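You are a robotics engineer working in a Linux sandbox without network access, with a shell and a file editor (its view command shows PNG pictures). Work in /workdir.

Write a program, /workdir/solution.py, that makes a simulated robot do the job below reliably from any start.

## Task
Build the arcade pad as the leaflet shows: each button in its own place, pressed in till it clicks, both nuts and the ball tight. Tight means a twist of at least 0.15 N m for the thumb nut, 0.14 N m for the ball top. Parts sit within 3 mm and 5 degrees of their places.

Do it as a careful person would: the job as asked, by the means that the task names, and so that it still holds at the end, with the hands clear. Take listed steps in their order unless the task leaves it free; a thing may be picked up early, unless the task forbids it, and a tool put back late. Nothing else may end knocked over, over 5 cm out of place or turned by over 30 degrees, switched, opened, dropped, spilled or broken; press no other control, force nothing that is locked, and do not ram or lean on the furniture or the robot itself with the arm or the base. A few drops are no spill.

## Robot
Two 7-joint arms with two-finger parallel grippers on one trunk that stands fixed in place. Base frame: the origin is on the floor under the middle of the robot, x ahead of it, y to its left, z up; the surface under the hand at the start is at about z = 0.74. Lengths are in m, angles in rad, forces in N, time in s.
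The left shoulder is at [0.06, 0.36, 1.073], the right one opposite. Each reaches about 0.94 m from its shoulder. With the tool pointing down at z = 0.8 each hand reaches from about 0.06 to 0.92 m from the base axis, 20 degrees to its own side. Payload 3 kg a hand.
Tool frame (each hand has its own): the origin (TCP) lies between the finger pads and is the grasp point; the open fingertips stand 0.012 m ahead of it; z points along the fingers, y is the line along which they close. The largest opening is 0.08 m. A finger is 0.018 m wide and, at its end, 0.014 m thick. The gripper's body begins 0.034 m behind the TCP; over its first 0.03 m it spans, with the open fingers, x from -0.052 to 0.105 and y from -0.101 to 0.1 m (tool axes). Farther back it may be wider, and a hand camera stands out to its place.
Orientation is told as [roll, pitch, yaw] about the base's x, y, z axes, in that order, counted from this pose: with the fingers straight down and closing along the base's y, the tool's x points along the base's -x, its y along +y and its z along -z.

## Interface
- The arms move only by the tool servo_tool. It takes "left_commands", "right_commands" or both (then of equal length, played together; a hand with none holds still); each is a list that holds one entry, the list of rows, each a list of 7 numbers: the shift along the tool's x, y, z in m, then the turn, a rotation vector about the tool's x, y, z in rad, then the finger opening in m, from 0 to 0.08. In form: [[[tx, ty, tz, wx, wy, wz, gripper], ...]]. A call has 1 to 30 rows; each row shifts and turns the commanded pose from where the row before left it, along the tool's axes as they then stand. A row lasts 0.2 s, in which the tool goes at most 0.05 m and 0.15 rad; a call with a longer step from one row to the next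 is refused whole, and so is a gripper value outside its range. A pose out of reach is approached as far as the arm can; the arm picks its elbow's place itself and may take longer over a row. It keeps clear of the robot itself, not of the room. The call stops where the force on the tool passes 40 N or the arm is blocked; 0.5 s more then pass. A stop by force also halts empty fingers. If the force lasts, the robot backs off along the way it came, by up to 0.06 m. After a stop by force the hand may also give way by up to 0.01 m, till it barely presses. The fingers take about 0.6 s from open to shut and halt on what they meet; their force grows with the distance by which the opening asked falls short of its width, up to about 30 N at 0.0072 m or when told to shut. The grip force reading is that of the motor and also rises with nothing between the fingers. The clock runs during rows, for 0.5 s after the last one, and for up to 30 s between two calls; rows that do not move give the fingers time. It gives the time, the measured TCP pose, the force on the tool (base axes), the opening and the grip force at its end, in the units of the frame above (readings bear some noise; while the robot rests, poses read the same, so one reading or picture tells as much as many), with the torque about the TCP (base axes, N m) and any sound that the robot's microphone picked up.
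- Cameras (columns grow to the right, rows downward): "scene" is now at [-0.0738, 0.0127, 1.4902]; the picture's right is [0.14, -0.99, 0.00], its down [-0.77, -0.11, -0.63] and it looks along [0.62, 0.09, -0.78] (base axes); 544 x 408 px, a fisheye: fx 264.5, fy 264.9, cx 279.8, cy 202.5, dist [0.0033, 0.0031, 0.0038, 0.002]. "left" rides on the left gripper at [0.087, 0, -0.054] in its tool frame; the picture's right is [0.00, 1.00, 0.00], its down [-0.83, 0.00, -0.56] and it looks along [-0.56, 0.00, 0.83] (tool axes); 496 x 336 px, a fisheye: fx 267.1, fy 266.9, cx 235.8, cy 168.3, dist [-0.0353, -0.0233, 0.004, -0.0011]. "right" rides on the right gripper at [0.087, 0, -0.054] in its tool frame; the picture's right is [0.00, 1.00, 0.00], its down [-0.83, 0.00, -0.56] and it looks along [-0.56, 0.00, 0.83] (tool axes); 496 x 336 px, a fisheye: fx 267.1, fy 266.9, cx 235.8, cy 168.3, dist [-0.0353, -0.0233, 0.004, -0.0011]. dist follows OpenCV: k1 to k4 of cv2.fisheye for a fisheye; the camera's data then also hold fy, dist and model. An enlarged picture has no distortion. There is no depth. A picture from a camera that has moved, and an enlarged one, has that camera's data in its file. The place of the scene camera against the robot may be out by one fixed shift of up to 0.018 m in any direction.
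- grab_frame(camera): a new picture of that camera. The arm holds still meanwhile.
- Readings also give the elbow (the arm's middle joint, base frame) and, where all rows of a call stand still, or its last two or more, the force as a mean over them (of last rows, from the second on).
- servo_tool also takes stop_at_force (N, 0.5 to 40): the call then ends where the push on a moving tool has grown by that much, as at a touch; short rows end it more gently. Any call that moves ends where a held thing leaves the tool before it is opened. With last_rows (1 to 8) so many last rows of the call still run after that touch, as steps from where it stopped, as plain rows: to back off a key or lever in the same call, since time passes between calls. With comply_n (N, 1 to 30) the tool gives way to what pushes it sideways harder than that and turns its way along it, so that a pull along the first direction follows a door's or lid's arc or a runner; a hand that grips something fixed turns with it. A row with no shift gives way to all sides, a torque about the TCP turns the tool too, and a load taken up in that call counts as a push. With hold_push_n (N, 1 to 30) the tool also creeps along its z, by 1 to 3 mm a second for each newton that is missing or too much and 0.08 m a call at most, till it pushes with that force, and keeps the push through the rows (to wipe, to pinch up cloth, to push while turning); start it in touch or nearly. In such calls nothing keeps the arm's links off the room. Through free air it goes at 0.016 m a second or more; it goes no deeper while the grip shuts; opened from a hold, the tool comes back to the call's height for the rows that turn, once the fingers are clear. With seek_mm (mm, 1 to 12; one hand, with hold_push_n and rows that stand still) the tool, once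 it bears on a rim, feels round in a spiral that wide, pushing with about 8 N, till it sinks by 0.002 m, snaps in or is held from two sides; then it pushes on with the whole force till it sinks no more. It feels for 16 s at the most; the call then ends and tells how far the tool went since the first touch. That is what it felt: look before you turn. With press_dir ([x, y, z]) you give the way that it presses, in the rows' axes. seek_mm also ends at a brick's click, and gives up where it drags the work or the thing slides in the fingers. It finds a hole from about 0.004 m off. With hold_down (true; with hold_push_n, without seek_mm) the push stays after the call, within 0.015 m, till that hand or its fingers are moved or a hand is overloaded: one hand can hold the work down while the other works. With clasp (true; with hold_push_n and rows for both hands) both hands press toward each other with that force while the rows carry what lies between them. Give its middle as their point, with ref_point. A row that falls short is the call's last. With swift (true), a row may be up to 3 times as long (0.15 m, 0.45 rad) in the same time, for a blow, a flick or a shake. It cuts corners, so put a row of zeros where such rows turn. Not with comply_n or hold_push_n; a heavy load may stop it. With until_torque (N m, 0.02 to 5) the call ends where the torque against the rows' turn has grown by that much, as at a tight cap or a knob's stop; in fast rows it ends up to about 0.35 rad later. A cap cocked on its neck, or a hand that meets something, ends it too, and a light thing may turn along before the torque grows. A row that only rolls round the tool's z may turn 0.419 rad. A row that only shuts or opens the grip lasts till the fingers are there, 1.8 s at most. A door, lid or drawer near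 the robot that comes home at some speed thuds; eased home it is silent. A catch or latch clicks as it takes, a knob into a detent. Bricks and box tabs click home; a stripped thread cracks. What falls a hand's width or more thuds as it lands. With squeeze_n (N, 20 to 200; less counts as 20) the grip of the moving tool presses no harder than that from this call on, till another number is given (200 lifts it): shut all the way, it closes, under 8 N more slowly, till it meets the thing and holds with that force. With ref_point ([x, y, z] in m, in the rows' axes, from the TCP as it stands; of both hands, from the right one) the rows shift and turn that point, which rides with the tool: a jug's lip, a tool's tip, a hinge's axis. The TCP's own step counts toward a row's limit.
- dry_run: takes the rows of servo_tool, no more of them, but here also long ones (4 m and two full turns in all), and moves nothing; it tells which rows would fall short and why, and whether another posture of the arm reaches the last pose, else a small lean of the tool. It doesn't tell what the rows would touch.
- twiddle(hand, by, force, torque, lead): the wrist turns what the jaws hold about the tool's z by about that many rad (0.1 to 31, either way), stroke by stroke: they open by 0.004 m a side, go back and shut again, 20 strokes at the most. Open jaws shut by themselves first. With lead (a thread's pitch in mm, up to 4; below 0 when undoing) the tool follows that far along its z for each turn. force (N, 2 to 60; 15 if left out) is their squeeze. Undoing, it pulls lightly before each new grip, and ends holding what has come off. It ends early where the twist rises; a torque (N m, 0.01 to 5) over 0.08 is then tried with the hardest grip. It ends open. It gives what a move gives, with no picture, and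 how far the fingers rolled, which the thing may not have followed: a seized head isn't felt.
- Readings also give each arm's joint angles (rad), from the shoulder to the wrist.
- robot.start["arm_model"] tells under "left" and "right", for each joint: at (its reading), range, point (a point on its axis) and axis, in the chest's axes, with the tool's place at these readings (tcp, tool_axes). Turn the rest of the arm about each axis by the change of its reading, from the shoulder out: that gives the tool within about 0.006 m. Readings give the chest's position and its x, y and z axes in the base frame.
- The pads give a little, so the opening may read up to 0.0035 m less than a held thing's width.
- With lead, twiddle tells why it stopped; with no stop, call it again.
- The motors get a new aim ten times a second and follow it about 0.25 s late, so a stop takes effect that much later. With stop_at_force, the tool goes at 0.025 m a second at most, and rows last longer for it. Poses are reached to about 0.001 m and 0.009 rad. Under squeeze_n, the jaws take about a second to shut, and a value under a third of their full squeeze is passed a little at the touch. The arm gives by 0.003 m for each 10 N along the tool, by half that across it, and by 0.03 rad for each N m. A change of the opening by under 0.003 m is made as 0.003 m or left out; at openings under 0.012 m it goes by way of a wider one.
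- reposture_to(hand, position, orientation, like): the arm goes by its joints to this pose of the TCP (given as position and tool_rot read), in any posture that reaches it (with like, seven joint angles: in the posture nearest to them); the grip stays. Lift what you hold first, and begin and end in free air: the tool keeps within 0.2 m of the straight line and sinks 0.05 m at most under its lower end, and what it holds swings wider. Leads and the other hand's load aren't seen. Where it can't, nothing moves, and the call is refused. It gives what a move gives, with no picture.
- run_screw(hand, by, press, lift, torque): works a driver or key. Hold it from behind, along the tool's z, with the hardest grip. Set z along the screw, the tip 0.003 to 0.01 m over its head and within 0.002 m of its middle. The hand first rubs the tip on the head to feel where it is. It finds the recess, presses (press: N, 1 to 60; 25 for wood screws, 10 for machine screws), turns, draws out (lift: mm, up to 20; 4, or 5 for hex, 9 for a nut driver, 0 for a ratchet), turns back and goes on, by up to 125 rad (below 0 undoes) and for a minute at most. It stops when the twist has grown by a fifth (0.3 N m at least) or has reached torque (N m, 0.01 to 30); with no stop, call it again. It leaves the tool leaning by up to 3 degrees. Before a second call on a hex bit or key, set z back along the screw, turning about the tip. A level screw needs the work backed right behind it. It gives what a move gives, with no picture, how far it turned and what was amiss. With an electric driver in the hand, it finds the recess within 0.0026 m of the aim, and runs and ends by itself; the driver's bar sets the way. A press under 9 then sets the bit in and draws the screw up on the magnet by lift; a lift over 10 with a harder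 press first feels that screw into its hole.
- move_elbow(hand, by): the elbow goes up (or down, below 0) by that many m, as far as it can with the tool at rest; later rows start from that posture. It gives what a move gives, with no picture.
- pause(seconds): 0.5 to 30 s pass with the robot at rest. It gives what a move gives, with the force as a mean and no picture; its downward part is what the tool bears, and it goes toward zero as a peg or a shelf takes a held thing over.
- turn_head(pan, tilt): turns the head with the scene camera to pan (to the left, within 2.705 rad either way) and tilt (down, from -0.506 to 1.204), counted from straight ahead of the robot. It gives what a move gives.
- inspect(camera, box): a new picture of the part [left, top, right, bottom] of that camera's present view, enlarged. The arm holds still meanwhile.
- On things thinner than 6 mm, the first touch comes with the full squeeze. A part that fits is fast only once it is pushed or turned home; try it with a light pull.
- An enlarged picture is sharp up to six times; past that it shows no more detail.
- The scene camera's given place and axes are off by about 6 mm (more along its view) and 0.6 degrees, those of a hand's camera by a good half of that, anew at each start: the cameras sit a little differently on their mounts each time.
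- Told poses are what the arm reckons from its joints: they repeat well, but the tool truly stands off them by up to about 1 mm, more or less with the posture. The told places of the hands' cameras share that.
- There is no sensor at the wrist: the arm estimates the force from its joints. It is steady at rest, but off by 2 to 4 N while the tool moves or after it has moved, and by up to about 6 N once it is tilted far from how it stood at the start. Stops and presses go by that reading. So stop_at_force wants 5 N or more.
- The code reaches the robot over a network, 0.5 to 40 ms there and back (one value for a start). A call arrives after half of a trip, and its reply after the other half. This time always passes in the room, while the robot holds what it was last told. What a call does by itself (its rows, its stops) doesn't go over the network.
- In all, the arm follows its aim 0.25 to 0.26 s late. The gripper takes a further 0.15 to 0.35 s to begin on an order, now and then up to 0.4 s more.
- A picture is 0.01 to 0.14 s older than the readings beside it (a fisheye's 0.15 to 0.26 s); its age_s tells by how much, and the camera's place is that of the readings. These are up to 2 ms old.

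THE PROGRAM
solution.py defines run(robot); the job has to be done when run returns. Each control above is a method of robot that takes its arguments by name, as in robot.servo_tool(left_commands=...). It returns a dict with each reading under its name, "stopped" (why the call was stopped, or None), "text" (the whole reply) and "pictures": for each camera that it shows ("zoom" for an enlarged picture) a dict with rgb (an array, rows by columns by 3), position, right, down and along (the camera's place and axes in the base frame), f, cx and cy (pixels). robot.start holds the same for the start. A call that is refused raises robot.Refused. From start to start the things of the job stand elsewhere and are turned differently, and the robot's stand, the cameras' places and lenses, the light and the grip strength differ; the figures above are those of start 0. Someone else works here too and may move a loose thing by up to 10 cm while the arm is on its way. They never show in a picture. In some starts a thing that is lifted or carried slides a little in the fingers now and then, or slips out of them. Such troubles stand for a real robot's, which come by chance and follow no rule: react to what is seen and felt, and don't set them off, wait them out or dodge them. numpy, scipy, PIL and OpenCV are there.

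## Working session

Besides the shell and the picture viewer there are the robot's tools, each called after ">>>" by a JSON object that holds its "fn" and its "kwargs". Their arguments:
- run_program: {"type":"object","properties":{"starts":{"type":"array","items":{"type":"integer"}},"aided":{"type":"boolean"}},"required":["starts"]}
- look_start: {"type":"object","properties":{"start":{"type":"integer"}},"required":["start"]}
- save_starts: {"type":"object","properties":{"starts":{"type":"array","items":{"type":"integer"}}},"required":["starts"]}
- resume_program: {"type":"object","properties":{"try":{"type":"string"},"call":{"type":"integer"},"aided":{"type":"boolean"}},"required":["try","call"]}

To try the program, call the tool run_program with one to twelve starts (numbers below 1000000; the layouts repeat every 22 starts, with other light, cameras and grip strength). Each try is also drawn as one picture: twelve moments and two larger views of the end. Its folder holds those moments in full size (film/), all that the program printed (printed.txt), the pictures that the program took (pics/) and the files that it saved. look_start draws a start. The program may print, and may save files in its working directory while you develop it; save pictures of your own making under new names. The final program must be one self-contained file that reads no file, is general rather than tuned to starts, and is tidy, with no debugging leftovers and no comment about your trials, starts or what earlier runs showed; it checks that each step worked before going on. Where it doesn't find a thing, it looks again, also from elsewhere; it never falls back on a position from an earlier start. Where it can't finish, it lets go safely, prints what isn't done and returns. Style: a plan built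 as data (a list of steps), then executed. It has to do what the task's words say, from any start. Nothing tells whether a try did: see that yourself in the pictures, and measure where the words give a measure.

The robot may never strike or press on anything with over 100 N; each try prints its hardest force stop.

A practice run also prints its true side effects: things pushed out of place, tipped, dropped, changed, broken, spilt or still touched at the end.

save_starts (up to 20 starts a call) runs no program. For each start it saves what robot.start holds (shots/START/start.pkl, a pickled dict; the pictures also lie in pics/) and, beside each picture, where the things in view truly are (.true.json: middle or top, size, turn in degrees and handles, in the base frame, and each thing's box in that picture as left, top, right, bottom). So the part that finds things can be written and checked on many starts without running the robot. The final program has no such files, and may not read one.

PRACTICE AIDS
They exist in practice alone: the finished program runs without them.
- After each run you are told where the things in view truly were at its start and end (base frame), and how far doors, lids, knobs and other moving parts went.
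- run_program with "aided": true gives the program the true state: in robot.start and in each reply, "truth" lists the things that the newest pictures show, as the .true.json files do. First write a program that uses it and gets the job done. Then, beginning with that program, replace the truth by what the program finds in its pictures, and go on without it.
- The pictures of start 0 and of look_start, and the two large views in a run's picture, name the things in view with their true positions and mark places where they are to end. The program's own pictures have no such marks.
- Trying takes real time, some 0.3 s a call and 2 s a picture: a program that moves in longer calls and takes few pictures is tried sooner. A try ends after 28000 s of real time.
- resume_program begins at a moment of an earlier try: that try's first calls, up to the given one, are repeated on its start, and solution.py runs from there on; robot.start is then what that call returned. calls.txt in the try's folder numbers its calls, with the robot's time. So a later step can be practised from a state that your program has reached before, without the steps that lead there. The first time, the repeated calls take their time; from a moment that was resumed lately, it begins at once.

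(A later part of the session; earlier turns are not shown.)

```bash
cd /workdir; cat src/c_view.py src/d_parts.py
```

```text
# ---------------------------------------------------------------- pictures

def told_frame(picture):
    axes = np.column_stack([picture["right"], picture["down"], picture["along"]])
    return pose(picture["position"], Rotation.from_matrix(axes).as_matrix())


def sample(image, pixels):
    """The image's values at an array of pixel places."""
    flat = np.clip(pixels, -9, 9999).astype(np.float32).reshape(-1, 2)
    padded = np.resize(flat, (len(flat) // 1000 + 1, 1000, 2))
    values = cv2.remap(image, padded, None, cv2.INTER_LINEAR)
    return values.reshape(-1, *image.shape[2:])[:len(flat)].reshape(*pixels.shape[:-1], *image.shape[2:])


def edge_field(image, valid=None):
    """Doubled-angle direction of the colour gradient, of length near 1 at any clear edge."""
    gx, gy = (cv2.Scharr(image, cv2.CV_32F, *order) / 32 for order in ((1, 0), (0, 1)))
    vectors = np.dstack([(gx * gx - gy * gy).sum(2), 2 * (gx * gy).sum(2)])
    strength = norm(vectors)
    if valid is None:
        valid = np.ones(strength.shape, bool)
    floor = 5 * np.median(strength[valid]) + 0.002
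    return (vectors * (valid / (strength + floor))[..., None]).astype(np.float32)


class Lens:
    """A camera's projection and its frame (right, down, along) in the base frame."""

    def __init__(self, picture, frame):
        self.frame, self.eye = frame, frame[:3, 3]
        self.focal = np.array([picture["f"], picture.get("fy", picture["f"])])
        self.centre = np.array([picture["cx"], picture["cy"]])
        self.bend = picture.get("dist")
        self.size = np.array(picture["rgb"].shape[1::-1])

    def project(self, points):
        local = (points - self.eye) @ self.frame[:3, :3]
        if self.bend is None:
            return self.centre + self.focal * local[..., :2] / np.maximum(local[..., 2:], 1e-4)
        angle = np.arctan2(norm(local[..., :2]), local[..., 2])
        bent = angle * np.polyval([*self.bend[::-1], 1], np.minimum(angle, 1.3) ** 2)
        return self.centre + self.focal * unit(local[..., :2]) * bent[..., None]

    def shows(self, pixels, margin=3):
        inside = ((pixels > margin) & (pixels < self.size - 1 - margin)).all(-1)
        return inside if self.bend is None else inside & (norm(pixels - self.centre) < 0.45 * self.size[0])


class View(Lens):
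    """A picture, with the (shape, pose) pairs that are known to stand in the way."""

    def __init__(self, picture, frame, screens=()):
        super().__init__(picture, frame)
        self.rgb = picture["rgb"]
        self.screens = list(screens)
        self.image = cv2.GaussianBlur(np.sqrt(self.rgb.astype(np.float32) + 8), (0, 0), 0.9)

    @cached_property
    def grain(self):
        return np.median(norm(np.diff(self.image[::4], axis=1)))

    @cached_property
    def field(self):
        return edge_field(self.image)

    def pixel_size(self, point):
        return norm(self.project(point + self.frame[:3, 0] * MM) - self.project(point)) ** -1 * MM

    def sees(self, points, screens=()):
        seen = self.shows(self.project(points))
        for shape, frame in [*self.screens, *screens]:
            back = inverse(frame)
            seen[seen] = ~shape.hides(carry(back, points[seen]), carry(back, self.eye))
        return seen

    def edges(self, shape, frame, screens=()):
        """The shape's edges that this picture can show, in the shape's own frame."""
        rows = shape.edges(carry(inverse(frame), self.eye))
        return rows[self.sees(carry(frame, rows[:, :3]), [(shape, frame), *screens])]

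    def trace(self, rows, frame):
        """Pixel places and unit normals of edge rows."""
        pixels = self.project(carry(frame, rows[:, :3]))
        along = unit(self.project(carry(frame, rows[:, :3] + rows[:, 3:6] * 1e-4)) - pixels)
        return pixels, np.column_stack([-along[:, 1], along[:, 0]])

    def find_edges(self, rows, frame, reach):
        """For each row the nearest clear edge within reach (pixels): places, normals, found."""
        pixels, normals = self.trace(rows, frame)
        steps = span(reach + 1.5, 0.5)
        along = normals[:, ::-1] * (1, -1)
        profile = np.mean([sample(self.image, (pixels + along * side)[:, None] + normals[:, None] * steps[:, None])
                           for side in (-1.5, 0, 1.5)], axis=0)
        change = profile[:, 2:] - profile[:, :-2]
        sign = rows[:, 7:8]
        slope = np.where(sign == 0, norm(change), np.maximum(0, change.sum(2) * sign / np.sqrt(3)))
        before, middle, after, steps = slope[:, :-2], slope[:, 1:-1], slope[:, 2:], steps[2:-2]
        floor = 1.8 * self.grain + 0.02
        peak = (middle > before) & (middle >= after) & (middle > floor)
        merit = peak * np.sqrt(middle) * np.exp(-(steps / reach) ** 2)
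        best = np.arange(len(rows)), merit.argmax(1)
        curve = np.minimum(before[best] - 2 * middle[best] + after[best], -1e-6)
        offset = steps[best[1]] + 0.25 * (before[best] - after[best]) / curve * peak[best]
        return pixels + normals * offset[:, None], normals, peak[best] & self.shows(pixels, reach + 3)

    def agreement(self, rows, frames, blur):
        """How well the rows lie on edges of the picture, for each of several similar poses."""
        softened = cv2.GaussianBlur(self.field, (0, 0), blur) * max(1.0, 0.6 * blur)
        normals = self.trace(rows, frames[len(frames) // 2])[1]
        wanted = np.column_stack([normals[:, 0] ** 2 - normals[:, 1] ** 2, 2 * normals.prod(1)]) * rows[:, 6:7]
        points = np.einsum("fij,nj->fni", frames[:, :3, :3], rows[:, :3]) + frames[:, None, :3, 3]
        return np.einsum("fnk,nk->f", sample(softened, self.project(points)), wanted) / rows[:, 6].sum()

    @cached_property
    def grey(self):
        """The colour of the light, taken from the bright and nearly colourless part of the picture."""
        pixels = self.rgb[::6, ::6].reshape(-1, 3) + 1.0
        pixels = pixels[pixels.min(1) >= np.percentile(pixels.min(1), 50)]
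        return np.percentile(pixels, 30, axis=0)

    def colour(self, points):
        """Hue (degrees), saturation and brightness against the table, leaving out glare."""
        rgb = (sample(self.rgb, self.project(points)) + 1.0) / self.grey
        rgb = rgb[np.argsort(-rgb.min(1) / rgb.max(1))[len(rgb) // 2:]]
        return cv2.cvtColor(np.median(rgb, axis=0).astype(np.float32)[None, None], cv2.COLOR_RGB2HSV)[0, 0]


@dataclass
class Fit:
    frame: np.ndarray
    support: float = 0.0
    count: int = 0


def search(view, shape, frame, steps, grain, screens=()):
    """The best of the poses that these steps, about `grain` apart, lead to."""
    rows = view.edges(shape, frame, screens)
    if len(rows) < 10:
        return frame
    steps = np.asarray(steps)
    frames = np.tile(frame, (len(steps), 1, 1))
    frames[:, :3, 3] += steps[:, :3]
    if steps.shape[1] > 3:
        frames[:, :3, :3] = Rotation.from_rotvec(steps[:, 3:]).as_matrix() @ frame[:3, :3]
    rows = rows[::len(rows) // 300 + 1]
    return frames[view.agreement(rows, frames, max(0.7, 0.5 * grain / view.pixel_size(frame[:3, 3]))).argmax()]


def plane_steps(limit, grain):
    return [(x, y, 0) for x, y in product(span(limit, grain), repeat=2)]


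def fit(views, shape, frame, slack, reaches=(1.5, 0.8, 0.4), screens=(), expected=None):
    """Moves a pose till the shape's edges lie on those of the pictures.

    slack holds the spread that is allowed round the expected pose (three shifts in m and three
    turns in rad, base axes); reaches are the distances (mm) within which edges are sought.
    """
    expected = frame if expected is None else expected
    stiffness = 1 / np.maximum(slack, 1e-6) ** 2
    support = total = count = 0
    for reach in reaches:
        found = []
        for view in views:
            rows = view.edges(shape, frame, screens)
            if len(rows) >= 10:
                size = view.pixel_size(carry(frame, rows[:, :3].mean(0)))
                window = max(2.0, reach * MM / size)
                found.append((view, rows, window, max(0.3, 0.1 * MM / size), *view.find_edges(rows, frame, window)))
        for _ in range(3):
            matrix, vector = np.diag(stiffness), stiffness * difference(expected, frame)
            support = total = count = 0
            for view, rows, window, noise, places, normals, seen in found:
                points = carry(frame, rows[:, :3])
                pixels = view.project(points)
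                miss = ((places - pixels) * normals).sum(1)
                shifts = np.column_stack([((view.project(points + axis * 1e-5) - pixels) * normals).sum(1) / 1e-5
                                          for axis in np.eye(3)])
                slopes = np.hstack([shifts, np.cross(points - frame[:3, 3], shifts)])
                weight = seen * rows[:, 6] / (1 + (miss / (0.3 * window)) ** 2) ** 2
                weight *= 40 / max(rows[:, 6].sum(), 40) / noise ** 2
                matrix += slopes.T @ (slopes * weight[:, None])
                vector += slopes.T @ (weight * miss)
                support += rows[seen & (np.abs(miss) < 3 * noise), 6].sum()
                total += rows[:, 6].sum()
                count += len(rows)
            frame = nudged(frame, np.linalg.solve(matrix, vector))
    return Fit(frame, support / max(total, 1e-9), count)


class Plan:
    """What a view shows of a level plane round a point, as a map of edges seen from above."""

    def __init__(self, view, middle, radius, grain, screens=()):
        self.grain = grain
        self.grid = np.dstack(np.meshgrid(*(at + span(radius, grain) for at in middle[:2]), middle[2]))
        coarse = self.grid[::3, ::3]
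        valid = norm(coarse - view.eye) < 0.5
        valid[valid] = view.sees(coarse[valid], screens)
        valid = np.kron(valid, np.ones((3, 3), np.uint8))[:len(self.grid), :len(self.grid)]
        left, top, width, depth = cv2.boundingRect(valid)
        self.grid, self.valid = (layer[top:top + depth, left:left + width] for layer in (self.grid, valid > 0))
        if self.valid.any():
            self.field = edge_field(sample(view.image, view.project(self.grid)), self.valid)

    def scan(self, rows, yaws, count):
        """Seeks a flat outline; gives the best places as (score, pose) pairs."""
        if not self.valid.any():
            return []
        half = int(norm(rows[:, :2]).max() / self.grain) + 2
        best, best_yaw = np.full(self.valid.shape, -1.0), np.zeros(self.valid.shape)
        for yaw in yaws:
            cells = np.round(rows[:, :2] @ turn(z=yaw)[:2, :2].T / self.grain).astype(int) + half
            doubled = 2 * (np.arctan2(rows[:, 4], rows[:, 3]) + yaw)
            score = 0
            for channel, values in enumerate((-np.cos(doubled), -np.sin(doubled))):
                kernel = np.zeros((2 * half + 1,) * 2, np.float32)
                np.add.at(kernel, (cells[:, 1], cells[:, 0]), values * rows[:, 6] / rows[:, 6].sum())
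                score = score + cv2.filter2D(self.field[..., channel], -1, kernel, borderType=cv2.BORDER_CONSTANT)
            best_yaw[score > best] = yaw
            best = np.maximum(best, score)
        places = []
        for _ in range(count):
            cell = np.unravel_index(best.argmax(), best.shape)
            places.append((best[cell], upright(*self.grid[cell] - UP * rows[0, 2], best_yaw[cell])))
            cv2.circle(best, (int(cell[1]), int(cell[0])), half // 2 + 3, -1.0, -1)
        return places


# ---------------------------------------------------------------- the kit
# A part's origin is the middle of its foot. The case's origin is the middle of its top; its x runs
# to the row of small buttons and its y to the lever.

CASE_HEIGHT = 51.5 * MM
LEVER_AT = (0, 95)
STUDS = ((47, 95), (-47, 95))
SMALL_HOLES = ((68, -45), (68, -85), (68, -125))
LARGE_HOLES = ((8, -5), (-34, -5), (20, -45), (-22, -45), (20, -85), (-22, -85), (14, -125), (-28, -125))

CASE_FACE = Drawing(
    rectangle(0, 0, 0, 90.75, 156.1, spacing=4, sign=-1), rectangle(0, 0, 0, 89.2, 154.08, spacing=4, sign=1),
    rectangle(0, 0, 0, 95, 160, spacing=4), rectangle(*LEVER_AT, 0, 26.75, 26.75, spacing=3),
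    *(circle(*at, 0, 11.85, 2.5) for at in SMALL_HOLES), *(circle(*at, 0, 14.93, 2.5) for at in LARGE_HOLES))
CASE_STUDS = [Turned([(0, 0), (3, 0), (3, 13), (2, 14), (0, 14)], at=at) for at in STUDS]
CASE = Shape(CASE_FACE)
CASE_BODY = Shape(Block((-95, -160, -52), (95, 160, 0)), *CASE_STUDS)
TABLE = Shape(Block((-900, -900, -200), (900, 900, -CASE_HEIGHT / MM)), Block((330, -900, -60), (900, 900, 70)))

LEAFLET_LEAN = np.radians(60)
LEAFLET = Shape(
    Drawing(rectangle(150, 0, 0, 150, 211, spacing=8), rectangle(44.3, -151, 0, 27, 46, spacing=3),
            *(line((x, -202, 0), (x, 202, 0), 8) for x in (94.5, 183)),
            *(line((6, y, 0), (271, y, 0), 8) for y in (-101, 0, 101))),
    Block((-3, -213, -150), (302, 213, 0)))

RACK = Shape(Block((-55, -25, -14), (55, 25, 0)))
STAND_TOP = Drawing(rectangle(0, 0, 6, 85, 29))
STAND = Shape(STAND_TOP, Block((-85, -29, 0), (85, 29, 5.5)),
              *(Turned([(0, 0), (3, 0), (3, 26), (0, 26)], at=(x, 0)) for x in (-60, 60)))


@dataclass(eq=False)
class Kind:
    """What the parts of one shape have in common; lengths in mm."""
    shape: Shape
    outline: np.ndarray     # a flat edge to seek it by
    painted: np.ndarray     # points that show its colour
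    radius: float
    height: float
    width: float            # between the pads that hold it
    waist: float            # the height at which they hold it
    bite: float             # how far the fingertips reach past the waist
    entry: float            # its height over its seat as it has to be lined up
    release: float          # its height over its seat as it is let go
    threaded: bool = False
    rest: float = 0.0       # its height over the table as it is laid out
    period: float = 0.0     # the turn after which it looks the same; 0 for a round part

    def middle(self, frame):
        return carry(frame, UP * self.height * MM / 2)


def button_kind(body, flange, cap, top):
    dome = [(cap * r, 28 + (top - 28) * z) for r, z in ((1, 0), (0.93, 0.37), (0.7, 0.71), (0.4, 0.92), (0, 1))]
    profile = [(0, 0), (body - 0.8, 0), (body, 0.8), (body, 20), (flange, 20), (flange, 22.4), (flange - 0.5, 23.5),
               (flange - 1.6, 24), (cap, 24), *dome]
    return Kind(Shape(Turned(profile, creases=(8, 9))), circle(0, 0, 22, flange), circle(0, 0, 27, 0.7 * cap),
                radius=flange, height=top, width=2 * flange, waist=22, bite=7, entry=20, release=13)


def tube(bore, *outside, creases):
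    return Shape(Turned([(bore, 0), *outside, (bore, outside[-1][1]), (bore, 0)], creases))


LARGE_BUTTON = button_kind(14.45, 16.6, 12.07, 31)
SMALL_BUTTON = button_kind(11.45, 13.7, 9.12, 30.5)
LEVER_TOP = np.vstack([rectangle(0, 0, 20.2, 26, 26), circle(0, 0, 20.2, 8.62, 1)])
SHAFT = Turned([(0, 20), (4.43, 20), (4.43, 58.1), (3.7, 58.8), (2.76, 58.8), (2.76, 68.1), (1.8, 69.1), (0, 69.1)])
LEVER = Kind(Shape(Drawing(LEVER_TOP), Block((-25.7, -25.7, 0), (25.7, 25.7, 19.9)), SHAFT), LEVER_TOP, circle(0, 0, 20.2, 18),
             radius=37, height=69, width=8.9, waist=45, bite=9, entry=20.2, release=0, period=np.pi / 2)
PLATE_TOP = np.vstack([rectangle(0, 0, 5, 61.9, 27.6), circle(0, 0, 5, 7.8, 1), *(circle(x, 0, 5, 3.7, 1) for x in (-47, 47))])
PLATE = Kind(Shape(Drawing(PLATE_TOP), Block((-61.6, -27.3, 0), (61.6, 27.3, 4.7))), PLATE_TOP, circle(0, 0, 5, 18),
             radius=68, height=5, width=56, waist=2.5, bite=5, entry=14, release=7.5, rest=14, period=np.pi)
NUT = Kind(tube(3.26, (6, 0), (6, 5), (10.46, 5), (10.46, 15), (9.46, 16), creases=(5, 6)),
           np.vstack([circle(0, 0, 15, 10.46), circle(0, 0, 15, 3.26)]), circle(0, 0, 12, 9.3),
           radius=10.5, height=16, width=20.9, waist=10.5, bite=5.5, entry=9, release=7, threaded=True)
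SLEEVE = Kind(tube(4.85, (5.95, 0), (6.75, 0.8), (6.75, 37.2), (5.95, 38), creases=(5,)),
              circle(0, 0, 37, 6.4), circle(0, 0, 34, 5.5),
              radius=6.75, height=38, width=13.5, waist=27, bite=9, entry=49, release=0)
WASHER = Kind(tube(7.38, (19, 0), (19, 3), creases=(3,)), circle(0, 0, 2, 19), circle(0, 0, 3, 14),
              radius=19, height=3, width=38, waist=1.5, bite=4.5, entry=33, release=5.5, rest=20)
BALL = Kind(Shape(Ball(17.4, 15.7)), circle(0, 0, 15.7, 18), circle(0, 0, 15.7, 9),
            radius=17.4, height=33, width=34.8, waist=15.7, bite=9, entry=10.5, release=8, threaded=True)


def sight_case(view, case):
    """The case's pose as a camera sees it whose own place is only roughly known."""
    steps = [(*shift, 0, 0, yaw) for shift in plane_steps(15 * MM, 1.5 * MM) for yaw in span(0.024, 0.008)]
    starts = [nudged(case, unit(case[:3, 3] - view.eye) * depth) for depth in span(20 * MM, 4 * MM)]
    fits = [fit([view], CASE, search(view, CASE, start, steps, 1.5 * MM), (0.01, 0.01, 0.01, 0.02, 0.02, 0.03), (3, 2, 1.2, 0.8))
            for start in starts]
    return max(fits, key=lambda found: found.support)
```

```bash
cd /workdir; cat src/e_hand.py src/f_bench.py
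```

```text
# ---------------------------------------------------------------- one arm with its gripper and camera

FINGERS_DOWN = np.diag([-1.0, 1.0, -1.0])
FINGERTIP = 12 * MM
WIDE_OPEN = 0.08
PALM = Block((-21, -101, -100), (21, 101, -34))
HOUSING = np.vstack([PALM.skin(9 * MM), Block((21, -17, -85), (110, 17, -48)).skin(9 * MM),
                     Block((-52, -35, -85), (-21, 35, -45)).skin(9 * MM),
                     *(circle(0, 0, z, radius, 15)[:, :3] for z, radius in ((-105, 46), (-130, 90), (-170, 90), (-240, 60)))])
WRIST = np.vstack([circle(0, 0, 62 * np.sin(angle), 62 * np.cos(angle), 15)[:, :3] for angle in span(1.4, 0.35)])


def tool_pose(position, yaw=0.0, lean=0.0):
    """Fingers down; lean raises the camera, which at yaw 0 is on the robot's side of the fingers."""
    return pose(position, turn(z=yaw) @ turn(y=lean) @ FINGERS_DOWN)


def finger_blocks(opening):
    half = opening / MM / 2
    blocks = []
    for wide, inner, outer, back, front in ((9, 0, 14, -6, 12), (10.5, 5, 20, -16, -5), (11, 10, 27, -45, -16)):
        blocks.append(Block((-wide, half + inner, back), (wide, half + outer, front)))
        blocks.append(Block((-wide, -half - outer, back), (wide, -half - inner, front)))
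    return blocks


@lru_cache
def finger_skin(opening):
    return np.vstack([block.skin(5 * MM) for block in finger_blocks(opening)])


class Hand:
    def __init__(self, robot, name):
        self.robot, self.name = robot, name
        self.opening = WIDE_OPEN
        self.sounds = []
        self.note(robot.start)
        model = robot.start["arm_model"][name]
        joints = np.array(model["point"])
        self.shoulder = joints[0] + robot.start["chest position"]
        self.side = np.sign(self.shoulder[1])
        self.arm_length = norm(joints[3] - joints[1]) + norm(joints[4] - joints[3])
        ahead = np.array(model["tool_axes"][2])
        self.wrist_back = (model["tcp"] - joints[4]) @ ahead
        self.wrist_aside = norm(np.cross(model["tcp"] - joints[4], ahead))
        self.picture = robot.start["pictures"][name]
        self.mount = inverse(self.tool) @ told_frame(self.picture)
        self.camera_error = np.eye(4)
        self.home = tool_pose(self.shoulder + (0.39, 0.17 * self.side, -0.02))

    def note(self, reply):
        rotation = Rotation.from_euler("xyz", reply[self.name + "_tool_rot"]).as_matrix()
        self.tool = pose(reply[self.name + "_position"], rotation @ FINGERS_DOWN)
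        self.width = reply[self.name + "_gripper_width"]
        self.force = np.array(reply[self.name + "_wrist_force"])
        self.stopped = reply["stopped"] or ""
        self.sounds.append(str(reply.get("heard", "")))
        self.reply = reply  #DBG
        if reply.get("heard") or (self.stopped and "as much as was asked" not in self.stopped): log("   !!", self.name, reply.get("heard"), self.stopped[:170])  #DBG

    def call(self, control, **arguments):
        self.note(getattr(self.robot, control)(**arguments))

    def bearing(self, point):
        return np.arctan2(*(point - self.shoulder)[1::-1])

    def wrist(self, tool):
        """The middle of the wrist when the arm stretches out to this tool pose."""
        ahead = tool[:3, 2]
        flange = tool[:3, 3] - ahead * self.wrist_back
        inward = self.shoulder - flange
        return flange + unit(inward - ahead * (inward @ ahead)) * self.wrist_aside

    def spare_reach(self, tool):
        return self.arm_length - norm(self.wrist(tool) - self.shoulder)

    def yaw(self, tool):
        """The tool's yaw, unwrapped into the range of the wrist."""
        middle = self.bearing(tool[:3, 3]) + np.pi / 4
        return middle + wrap(np.arctan2(-tool[0, 1], tool[1, 1]) - middle)

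    def skin(self, tool, opening):
        """Points on the outside of the hand and the wrist."""
        return np.vstack([carry(tool, finger_skin(round(opening, 3))), carry(tool, HOUSING), self.wrist(tool) + WRIST])

    def path(self, start, target, stride):
        """Poses along a straight line, turning the way that the wrist can and drawn in where reach ends."""
        yaws = self.yaw(start), self.yaw(target)
        first, last = (turn(z=-yaw) @ end[:3, :3] for yaw, end in zip(yaws, (start, target)))
        spin = Rotation.from_matrix(last @ first.T).as_rotvec()
        shift = target[:3, 3] - start[:3, 3]
        count = int(max(norm(shift) / stride, (abs(yaws[1] - yaws[0]) + norm(spin)) / 0.14)) + 1
        poses = []
        for part in np.arange(1, count) / count:
            way = pose(start[:3, 3] + shift * part, turn(z=np.interp(part, (0, 1), yaws)) @ turn(*spin * part) @ first)
            inward = unit((self.shoulder - way[:3, 3]) * (1, 1, 0))
            poses.append(nudged(way, inward * max(0, -self.spare_reach(way))))
        return poses + [target]

    def rows(self, targets, stride):
        rows, now = [], self.tool
        for target in targets:
            for way in self.path(now, target, stride):
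                step = inverse(now) @ way
                rows.append([*step[:3, 3], *Rotation.from_matrix(step[:3, :3]).as_rotvec(), self.opening])
                now = way
        return rows

    def still(self, count):
        return [[0, 0, 0, 0, 0, 0, self.opening]] * count

    def play(self, rows, **options):
        """Runs rows of servo_tool; tells whether they ran to their end."""
        for first in range(0, len(rows), 30):
            chunk = np.array(rows[first:first + 30], float).tolist()
            self.call("servo_tool", **{self.name + "_commands": [chunk]}, **options)
            if self.stopped:
                return False
        return True

    def move(self, *targets, stride=0.035):
        if not self.play(self.rows(targets, stride) + self.still(3)):
            raise Trouble(f"the {self.name} hand {self.stopped}")

    def feel(self, *targets, stride=MM, force=5.0):
        """Moves slowly till something is touched; tells whether the way was free."""
        free = self.play(self.rows(targets, stride) + self.still(2), stop_at_force=force)
        if not free:
            self.play(self.still(2))
        return free

    def grip(self, opening):
        self.opening = min(opening, WIDE_OPEN)
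        self.play(self.still(6))

    @property
    def camera(self):
        """The camera's true frame in the tool frame."""
        return self.mount @ self.camera_error

    def aimed_at(self, point, distance, yaw=0.0, lean=0.0):
        """A tool pose in reach from which the camera looks at a point, as nearly as asked."""
        bearing = self.bearing(point)
        for part in np.linspace(0, 1, 21):
            tool = tool_pose((0, 0, 0), yaw + (bearing - yaw) * part, lean - (lean + 0.45) * part)
            tool = nudged(tool, point - carry(tool @ self.camera, UP * distance))
            if self.spare_reach(tool) > 15 * MM:
                break
        return tool

    def look(self, point, half_width):
        """A picture of the square of that half width (m) round a point."""
        lens = Lens(self.picture, self.tool @ self.camera)
        half = lens.focal[0] * np.arctan2(half_width, norm(point - lens.eye))
        half = np.clip(half, 42, lens.size[1] / 2)
        centre = np.clip(lens.project(np.asarray(point)), half, lens.size - half)
        box = [int(value) for value in (*(centre - half), *(centre + half))]
        picture = self.robot.inspect(camera=self.name, box=box)["pictures"]["zoom"]
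        told = told_frame(picture)
        self.tool = told @ inverse(self.mount)
        return View(picture, told @ self.camera_error, [(Shape(PALM, *finger_blocks(self.width)), self.tool)])

    def calibrate(self, case):
        """Finds how the camera sits on its mount from five views of the case; gives the case's pose."""
        sights, mounts = [], []
        self.camera_error = np.eye(4)
        for yaw, lean in ((0, 0), (0, 0.55), (0, -0.3), (-1.0, 0.15), (1.7, 0.1)):
            middle = carry(case, (-0.02, 0.02 * self.side, 0))
            self.move(self.aimed_at(middle, 0.265, yaw, lean))
            read = self.tool
            view = self.look(middle, 0.17)
            mounts.append(inverse(read) @ view.frame)
            found = sight_case(view, case)
            if found.support > 0.7:
                sights.append((view.frame, inverse(view.frame) @ found.frame))
                case = found.frame
        if len(sights) < 4:
            raise Trouble("the case is not where it was seen")
        corners = np.array([(x, y, 0) for x, y in product((-0.06, 0.06), (-0.08, 0.08))])

        def misfit(values):
            error, placed = nudged(np.eye(4), values[:6]), nudged(case, values[6:])
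            gaps = [carry(told @ error @ seen, corners) - carry(placed, corners) for told, seen in sights]
            return np.r_[np.ravel(gaps) / (0.3 * MM), values[:6] / 0.006, placed[:2, 2] / 0.002]

        values = least_squares(misfit, np.zeros(12), x_scale=MM, loss="soft_l1").x
        self.camera_error = nudged(np.eye(4), values[:6])
        self.mount = nudged(self.mount, np.mean([difference(mount, self.mount) for mount in mounts], axis=0))
        return nudged(case, values[6:])


# ---------------------------------------------------------------- what stands where

RECOGNISED = 0.45
COLOURS = {"red": (2, 12), "orange": (24, 9), "yellow": (48, 9), "brass": (42, 14), "green": (128, 30), "blue": (220, 25)}


def has_colour(name, hue, saturation, brightness):
    if name in COLOURS:
        return saturation > 0.3 and abs(wrap(hue - COLOURS[name][0], 360)) < COLOURS[name][1]
    return saturation < 0.2 and {"white": brightness > 0.9, "grey": brightness > 0.3, "black": brightness < 0.65}[name]


@dataclass(eq=False)
class Part:
    name: str
    kind: Kind
    colour: str
    frame: np.ndarray = None    # where it lies loose; None while it is not known
    seat: np.ndarray = None     # where it sits once built in, in the case's frame


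def likeness(views, kind, colour, frame, screens):
    """From 0 to 1: how well the views that show this place agree with such a part standing there."""
    scores, coloured = [], False
    for view in views:
        rows = view.edges(kind.shape, frame, screens)
        painted = carry(frame, kind.painted[:, :3])
        painted = painted[view.sees(painted, screens)]
        if len(painted) > len(kind.painted) / 2 and len(rows) > 20:
            blur = max(0.7, 0.2 * MM / view.pixel_size(frame[:3, 3]))
            sharp = fit([view], kind.shape, frame, (0.3 * MM,) * 3 + (0,) * 3, (1,), screens).support
            scores.append((view.agreement(rows, frame[None], blur)[0] + sharp) / 2)
            coloured = coloured or has_colour(colour, *view.colour(painted))
    return (np.mean(scores) + np.max(scores)) / 2 if coloured else 0.0


def settle(views, kind, frame, screens, within=4 * MM):
    """The exact pose of a part that stands about here."""
    nearest = max(views, key=lambda view: len(view.edges(kind.shape, frame, screens)) / norm(view.eye - frame[:3, 3]))
    frame = search(nearest, kind.shape, frame, plane_steps(within, MM), MM, screens)
    slack = (3 * MM, 3 * MM, 0.3 * MM, 0, 0, 0.1 if kind.period else 0)
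    return fit(views, kind.shape, frame, slack, (2, 1.2, 0.7), screens).frame


class Bench:
    def __init__(self, case, parts):
        self.case, self.parts = case, parts
        self.furniture = {}

    @property
    def table(self):
        return self.case[2, 3] - CASE_HEIGHT

    @property
    def fixtures(self):
        return [(CASE_BODY, self.case), *self.furniture.items()]

    def loose(self, but=None):
        return [part for part in self.parts if part.frame is not None and part is not but]

    def missing(self):
        return [part for part in self.parts if part.frame is None and part.seat is None]

    def note_leaflet(self, view):
        guess = self.case @ pose((0.24, 0, 4 * MM - CASE_HEIGHT), turn(y=-LEAFLET_LEAN))
        steps = [(x, y, 0, 0, 0, yaw) for x, y, yaw in product(span(0.08, 0.005), span(0.22, 0.005), span(0.3, 0.03))]
        found = fit([view], LEAFLET, search(view, LEAFLET, guess, steps, 0.005), (0.01, 0.01, MM, 0, 0, 0.05), (6, 4, 2))
        self.furniture[LEAFLET] = found.frame

    def note_stand(self, views, washer):
        views = [view for view in views if view.sees(washer[None, :3, 3])[0]]
        guesses = [upright(*washer[:2, 3], self.table, yaw) for yaw in np.arange(0, np.pi, 0.03)]
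        self.furniture[STAND] = max(guesses, key=lambda guess: sum(
            view.agreement(STAND_TOP.rows, guess[None], 1.5)[0] for view in views))

    def hints(self, views, kind, colours, middle, radius):
        """The likeliest vacant places for parts of this kind within a square round a point."""
        level = self.table + kind.rest * MM + kind.outline[0, 2]
        yaws = np.arange(0, kind.period, 0.05) if kind.period else [0.0]
        hints, places = [], []
        for view in views:
            for score, frame in Plan(view, (*middle[:2], level), radius, 1.5 * MM, self.fixtures).scan(kind.outline, yaws, 30):
                seen = view.colour(carry(frame, kind.painted[:, :3]))
                if score > 0.25 and any(has_colour(colour, *seen) for colour in colours) and self.is_vacant(frame):
                    hints.append((score, frame))
        for _, frame in sorted(hints, key=lambda hint: -hint[0]):
            if all(norm(frame[:2, 3] - other[:2, 3]) > 5 * MM for other in places):
                places.append(frame)
        return places[:8 + 2 * len(colours)]

    def identify(self, views, middle, radius):
        """Gives a place to each missing part that the views show."""
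        missing = self.missing()
        spots, offers = [], {}
        for kind in dict.fromkeys(part.kind for part in missing):
            wanted = [part for part in missing if part.kind is kind]
            for frame in self.hints(views, kind, [part.colour for part in wanted], middle, radius):
                near = [view for view in views if view.sees(raised(frame, kind.outline[0, 2])[None, :3, 3], self.fixtures)[0]]
                if not near:
                    continue
                frame = settle(near, kind, frame, self.fixtures)
                rating = {colour: likeness(near, kind, colour, frame, self.fixtures) for colour in {part.colour for part in wanted}}
                if max(rating.values()) < RECOGNISED:
                    continue
                spot = next((i for i, other in enumerate(spots) if norm(other - frame[:2, 3]) < 25 * MM), len(spots))
                spots[spot:spot + 1] = spots[spot:spot + 1] or [frame[:2, 3]]
                for part in wanted:
                    if rating[part.colour] > offers.get((part, spot), (RECOGNISED,))[0]:
                        offers[part, spot] = rating[part.colour], frame
        scores = [[offers.get((part, spot), (0,))[0] for spot in range(len(spots))] for part in missing]
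        for row, spot in zip(*linear_sum_assignment(np.reshape(scores, (len(missing), len(spots))), maximize=True)):
            missing[row].frame = offers.get((missing[row], spot), (0, None))[1]
        if len(missing)>15: self.scores=np.array(scores)
        if 0 < len(self.missing()) < len(missing):
            self.identify(views, middle, radius)

    def is_vacant(self, frame):
        return all(part.kind.shape.distance(carry(inverse(part.frame), frame[:3, 3]) * (1, 1, 0)) > 5 * MM for part in self.loose())
```

```bash
cd /workdir; cat dev.py; echo ------; cat util.py; echo ------; cat e2.py; echo -----; cat e3lib.py; echo -----; cat t9.py; echo ----
```

```text
import pickle, time, os
np.set_printoptions(suppress=True,linewidth=160,precision=2)
def kit():
    return [Part('lever unit',LEVER,'grey'),Part('lever plate',PLATE,'grey'),Part('thumb nut',NUT,'brass'),Part('thumb nut',NUT,'brass'),
     *[Part(f'small {c} pushbutton',SMALL_BUTTON,c) for c in ('white','white','orange')],*[Part(f'large {c} pushbutton',LARGE_BUTTON,c) for c in ('red','yellow','green','blue') for _ in (0,1)],
     Part('shaft sleeve',SLEEVE,'red'),Part('dust washer',WASHER,'black'),Part('ball top',BALL,'red')]
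def cached(robot,i):
    s0=pickle.load(open(f'/workdir/shots/{i}/start.pkl','rb')); now=robot.start
    class R0:
        start=s0
    L,R=Hand(R0,'left'),Hand(R0,'right'); W=pickle.load(open('/workdir/worlds.pkl','rb'))[i]
    for h in (L,R): h.robot=robot; h.note(now); h.opening=min(.08,max(0,h.width))
    f=f'/workdir/cache{i}.pkl'
    if not os.path.exists(f):
        C={}; L.move(tool_pose((.45,.55,1.05)))
        for h in (R,L):
            c=h.calibrate(W['case']); C[h.name]=(h.camera_error,h.mount,c); h.move(tool_pose((.45,.55 if h is L else -.5,1.05)))
        pickle.dump(C,open('cache.pkl','wb'))
    else: C=pickle.load(open(f,'rb'))
    for h in (L,R): h.camera_error,h.mount,h.case=C[h.name]
    B=Bench(W['case'],kit()); B.furniture={LEAFLET:W['leaflet'],STAND:W['stand']}
    for p,F in zip(B.parts,W['frames']): p.frame=F
    return L,R,B
SHOTS=[]
def snap(v,items=()):
    im=np.ascontiguousarray(v.rgb).copy()
    for (sh,F,*sc),col in zip(items,[(0,255,0),(255,0,255),(255,255,0)]*9):
        for u in v.trace(v.edges(sh,F,*sc),F)[0]: cv2.circle(im,(int(u[0]*16),int(u[1]*16)),12,col,-1,cv2.LINE_AA,4)
    SHOTS.append(im[::-1,::-1]); ims=SHOTS+[SHOTS[0]*0]*(-len(SHOTS)%4)
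    cv2.imwrite('sheet.png',np.vstack([np.hstack(ims[i:i+4]) for i in range(0,len(ims),4)])[...,::-1])
def say(h,tag):
    r=h.reply; t=r['text']; extra=[l for l in t.split('\n') if not l.startswith(('left','right','clock','chest','head','stopped in row'))]
    print(tag,'z',round((h.tool[2,3])*1000,1),'F',h.force,'w',round(h.width*1000,1),(r['stopped'] or '')[:60],extra or '')
_note=Hand.note
def _loud(self,reply):
    if reply.get('stopped') and 'as much as was asked' not in reply['stopped']: print('   !!',self.name,reply['stopped'][:200])
    if reply.get('heard'): print('   ((',reply['heard'],reply['clock'])
    return _note(self,reply)
Hand.note=_loud
------
import json,glob,pickle,os
from lib import *
np.set_printoptions(suppress=True,linewidth=170,precision=3)
def load(f):
    d=json.load(open(f[:-4]+'.json')); d={k:(np.array(v) if isinstance(v,list) else v) for k,v in d.items()}; d['rgb']=cv2.imread(f)[...,::-1].copy(); return d
def draw(v,items,k=1.):
    im=cv2.resize(np.ascontiguousarray(v.rgb),None,fx=k,fy=k)
    for (sh,F),col in zip(items,[(0,255,0),(255,0,255),(255,255,0)]*9):
        for u in v.trace(v.edges(sh,F),F)[0]: cv2.circle(im,(int((u[0]+.5)*k*16-8),int((u[1]+.5)*k*16-8)),12,col,-1,cv2.LINE_AA,4)
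    return np.ascontiguousarray(im[::-1,::-1])
def sheet(ims,cols,out='m.png'):
    ims=list(ims); ims+=[ims[0]*0]*(-len(ims)%cols)
    cv2.imwrite(out,np.vstack([np.hstack(ims[i:i+cols]) for i in range(0,len(ims),cols)])[...,::-1])
CASES={0:(.665,.07),1:(.665,.02),2:(.715,.02),3:(.715,.12),4:(.715,.17),5:(.665,.02),6:(.665,.02),7:(.665,-.03),8:(.665,.12),9:(.665,.12),10:(.665,.17)}
T=pickle.load(open('/workdir/truth.pkl','rb'))
def kind_of(n):
    for k,v in (('large',LARGE_BUTTON),('small',SMALL_BUTTON),('lever unit',LEVER),('plate',PLATE),('nut',NUT),('sleeve',SLEEVE),('washer',WASHER),('ball',BALL)):
        if k in n: return v
def survey(i):
    A=pickle.load(open(f'/workdir/runs/008_start{i}/data.pkl','rb'))
    return [View(d['pic'],d['frame'],[(gripper_shape(.08),d['tool'])]) for d in A['data']],A['C']['right']
def true_frame(t): return upright(*t['centre'][:2],t['foot_top_z'][0],np.radians(t['yaw']+(90 if 'plate' in t['name'] else 0)))
------
def run(robot):
    L,R=Hand(robot,'left'),Hand(robot,'right'); data=[]
    case=find_case0(robot); print(L.arm_length,L.wrist_back,L.wrist_aside)
    park={L:tool_pose((.45,.55,1.05)),R:tool_pose((.45,-.5,1.05))}
    L.move(park[L]); C={}
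    for h in (R,L):
        C[h.name]=c=h.calibrate(case); print(c[:3,3],h.camera_error[:3,3],h.mount[:3,3])
        side=1 if h is L else -1
        for x,y,lean in ((.16,0.04,.3),(-.07,.04,.4),(-.07,.36,.4),(.15,.34,.4)):
            P=carry(c,(x,y*side,-.05)); h.move(h.aimed_at(P,.32,0,lean)); keep(data,'survey',h.look(P,.3),h)
        if h is L:
            P=carry(c,(.33,0,.05)); h.move(h.aimed_at(P,.42,0,-.45)); keep(data,'leaflet',h.look(P,.3),h)
        h.move(park[h])
    pickle.dump(dict(data=data,C=C),open('data.pkl','wb'))
-----
def pick(h,B,p,height,yaw,opening,lean=0):
    k=p.kind; h.opening=opening
    g=lambda F: tool_pose(F[:3,3]+UP*height*MM,yaw(F),lean)
    h.move(pose((*h.tool[:2,3],max(h.tool[2,3],.93)),h.tool[:3,:3]),pose((*p.frame[:2,3],.93),g(p.frame)[:3,:3]),raised(g(p.frame),.06))
    v=h.look(raised(p.frame,.015)[:3,3],.03 if not k.period else .07); F0=p.frame.copy(); F0[2,3]=h.case[2,3]-CASE_HEIGHT+k.rest*MM
    F=settle([v],k,F0,B.fixtures); print(p.name,'moved',difference(F,p.frame)*1000,likeness([v],k,p.colour,F,B.fixtures)); snap(v,[(k.shape,F)])
    h.play(h.rows([raised(g(F),.01)],.02)+h.rows([raised(g(F),0)],.02)[:0]+h.still(2)); h.move(g(F),stride=.003); say(h,'down'); T=h.tool
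    h.grip(0); say(h,'grip')
    return inverse(T)@F
def measure(h,k,hold,seat):
    v=h.look(carry(h.tool@hold,(0,0,.01)),.03 if not k.period else .075); P=h.tool@hold
    r=fit([v],k.shape,P,(.002,.002,.001,.03,.03,.05 if k.period else 0),(1.5,1,.6,.4))
    w=h.look(carry(h.case,seat[:3,3]),.1); sc=[(k.shape,r.frame)]
    c=fit([w],CASE,h.case,(.003,.003,.002,.003,.003,.01),(2,1.2,.8,.5),sc)
    d=difference(c.frame@seat,r.frame)
    print('  inhand',(inverse(h.tool)@r.frame)[:3,3]*1000-hold[:3,3]*1000,difference(r.frame,P)[3:]*57.3,round(r.support,2),'case',difference(c.frame,h.case)[:3]*1000,round(c.support,2),'err',d[:3]*1000,d[3:]*57.3)
    return v,w,r,c,d
def bring(h,k,hold,seat,hover,yaw):
    T=h.case@seat@inverse(hold) if k.period else None
    if T is None:
        T=tool_pose((0,0,0),yaw); T=nudged(T,(h.case@seat)[:3,3]-(T@hold)[:3,3])
    h.move(pose((*h.tool[:2,3],.93),h.tool[:3,:3]),pose((*T[:2,3],.93),T[:3,:3]),raised(T,hover*MM+.01)); say(h,'over')
    h.move(raised(T,hover*MM),stride=.003)
    for i in range(2):
        v,w,r,c,d=measure(h,k,hold,seat)
        if i==0: snap(v,[(k.shape,r.frame)]); snap(w,[(CASE,c.frame,[(k.shape,r.frame)])])
        if i==0: h.move(nudged(h.tool,np.r_[d[:2],-.002,0,0,d[5] if k.period else 0]),stride=.001)
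    return d
-----
from util import *
import time,sys
def kit():
    return [Part('lever unit',LEVER,'grey'),Part('lever plate',PLATE,'grey'),Part('thumb nut',NUT,'brass'),Part('thumb nut',NUT,'brass'),
     *[Part(f'small {c} pushbutton',SMALL_BUTTON,c) for c in ('white','white','orange')],*[Part(f'large {c} pushbutton',LARGE_BUTTON,c) for c in ('red','yellow','green','blue') for _ in (0,1)],
     Part('shaft sleeve',SLEEVE,'red'),Part('dust washer',WASHER,'black'),Part('ball top',BALL,'red')]
if __name__=='__main__':
  W={}
  for i in range(11):
    V,c=survey(i); t=time.time(); B=Bench(c,kit()); B.note_leaflet(V[8]); B.identify(V[:8],c[:3,3],.62)
    w=[p for p in B.parts if p.kind is WASHER][0]; B.note_stand(V[:8],w.frame)
    err=[min(norm(p.frame[:2,3]-t['centre'][:2])*1000 if p.frame is not None else 999 for p in B.parts if p.name==t['name']) for t in T[i]]
    S=B.scores; r,cc=linear_sum_assignment(S,maximize=True); 
    print(i,round(time.time()-t),'missing',[p.name for p in B.parts if p.frame is None],'err',np.max(err).round(1),'low',[(B.parts[a].name[:11],float(round(S[a,b],2))) for a,b in zip(r,cc) if S[a,b]<.62])
    W[i]=dict(case=c,leaflet=B.furniture[LEAFLET],stand=B.furniture[STAND],frames=[p.frame for p in B.parts])
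  pickle.dump(W,open('worlds.pkl','wb'))
----
```

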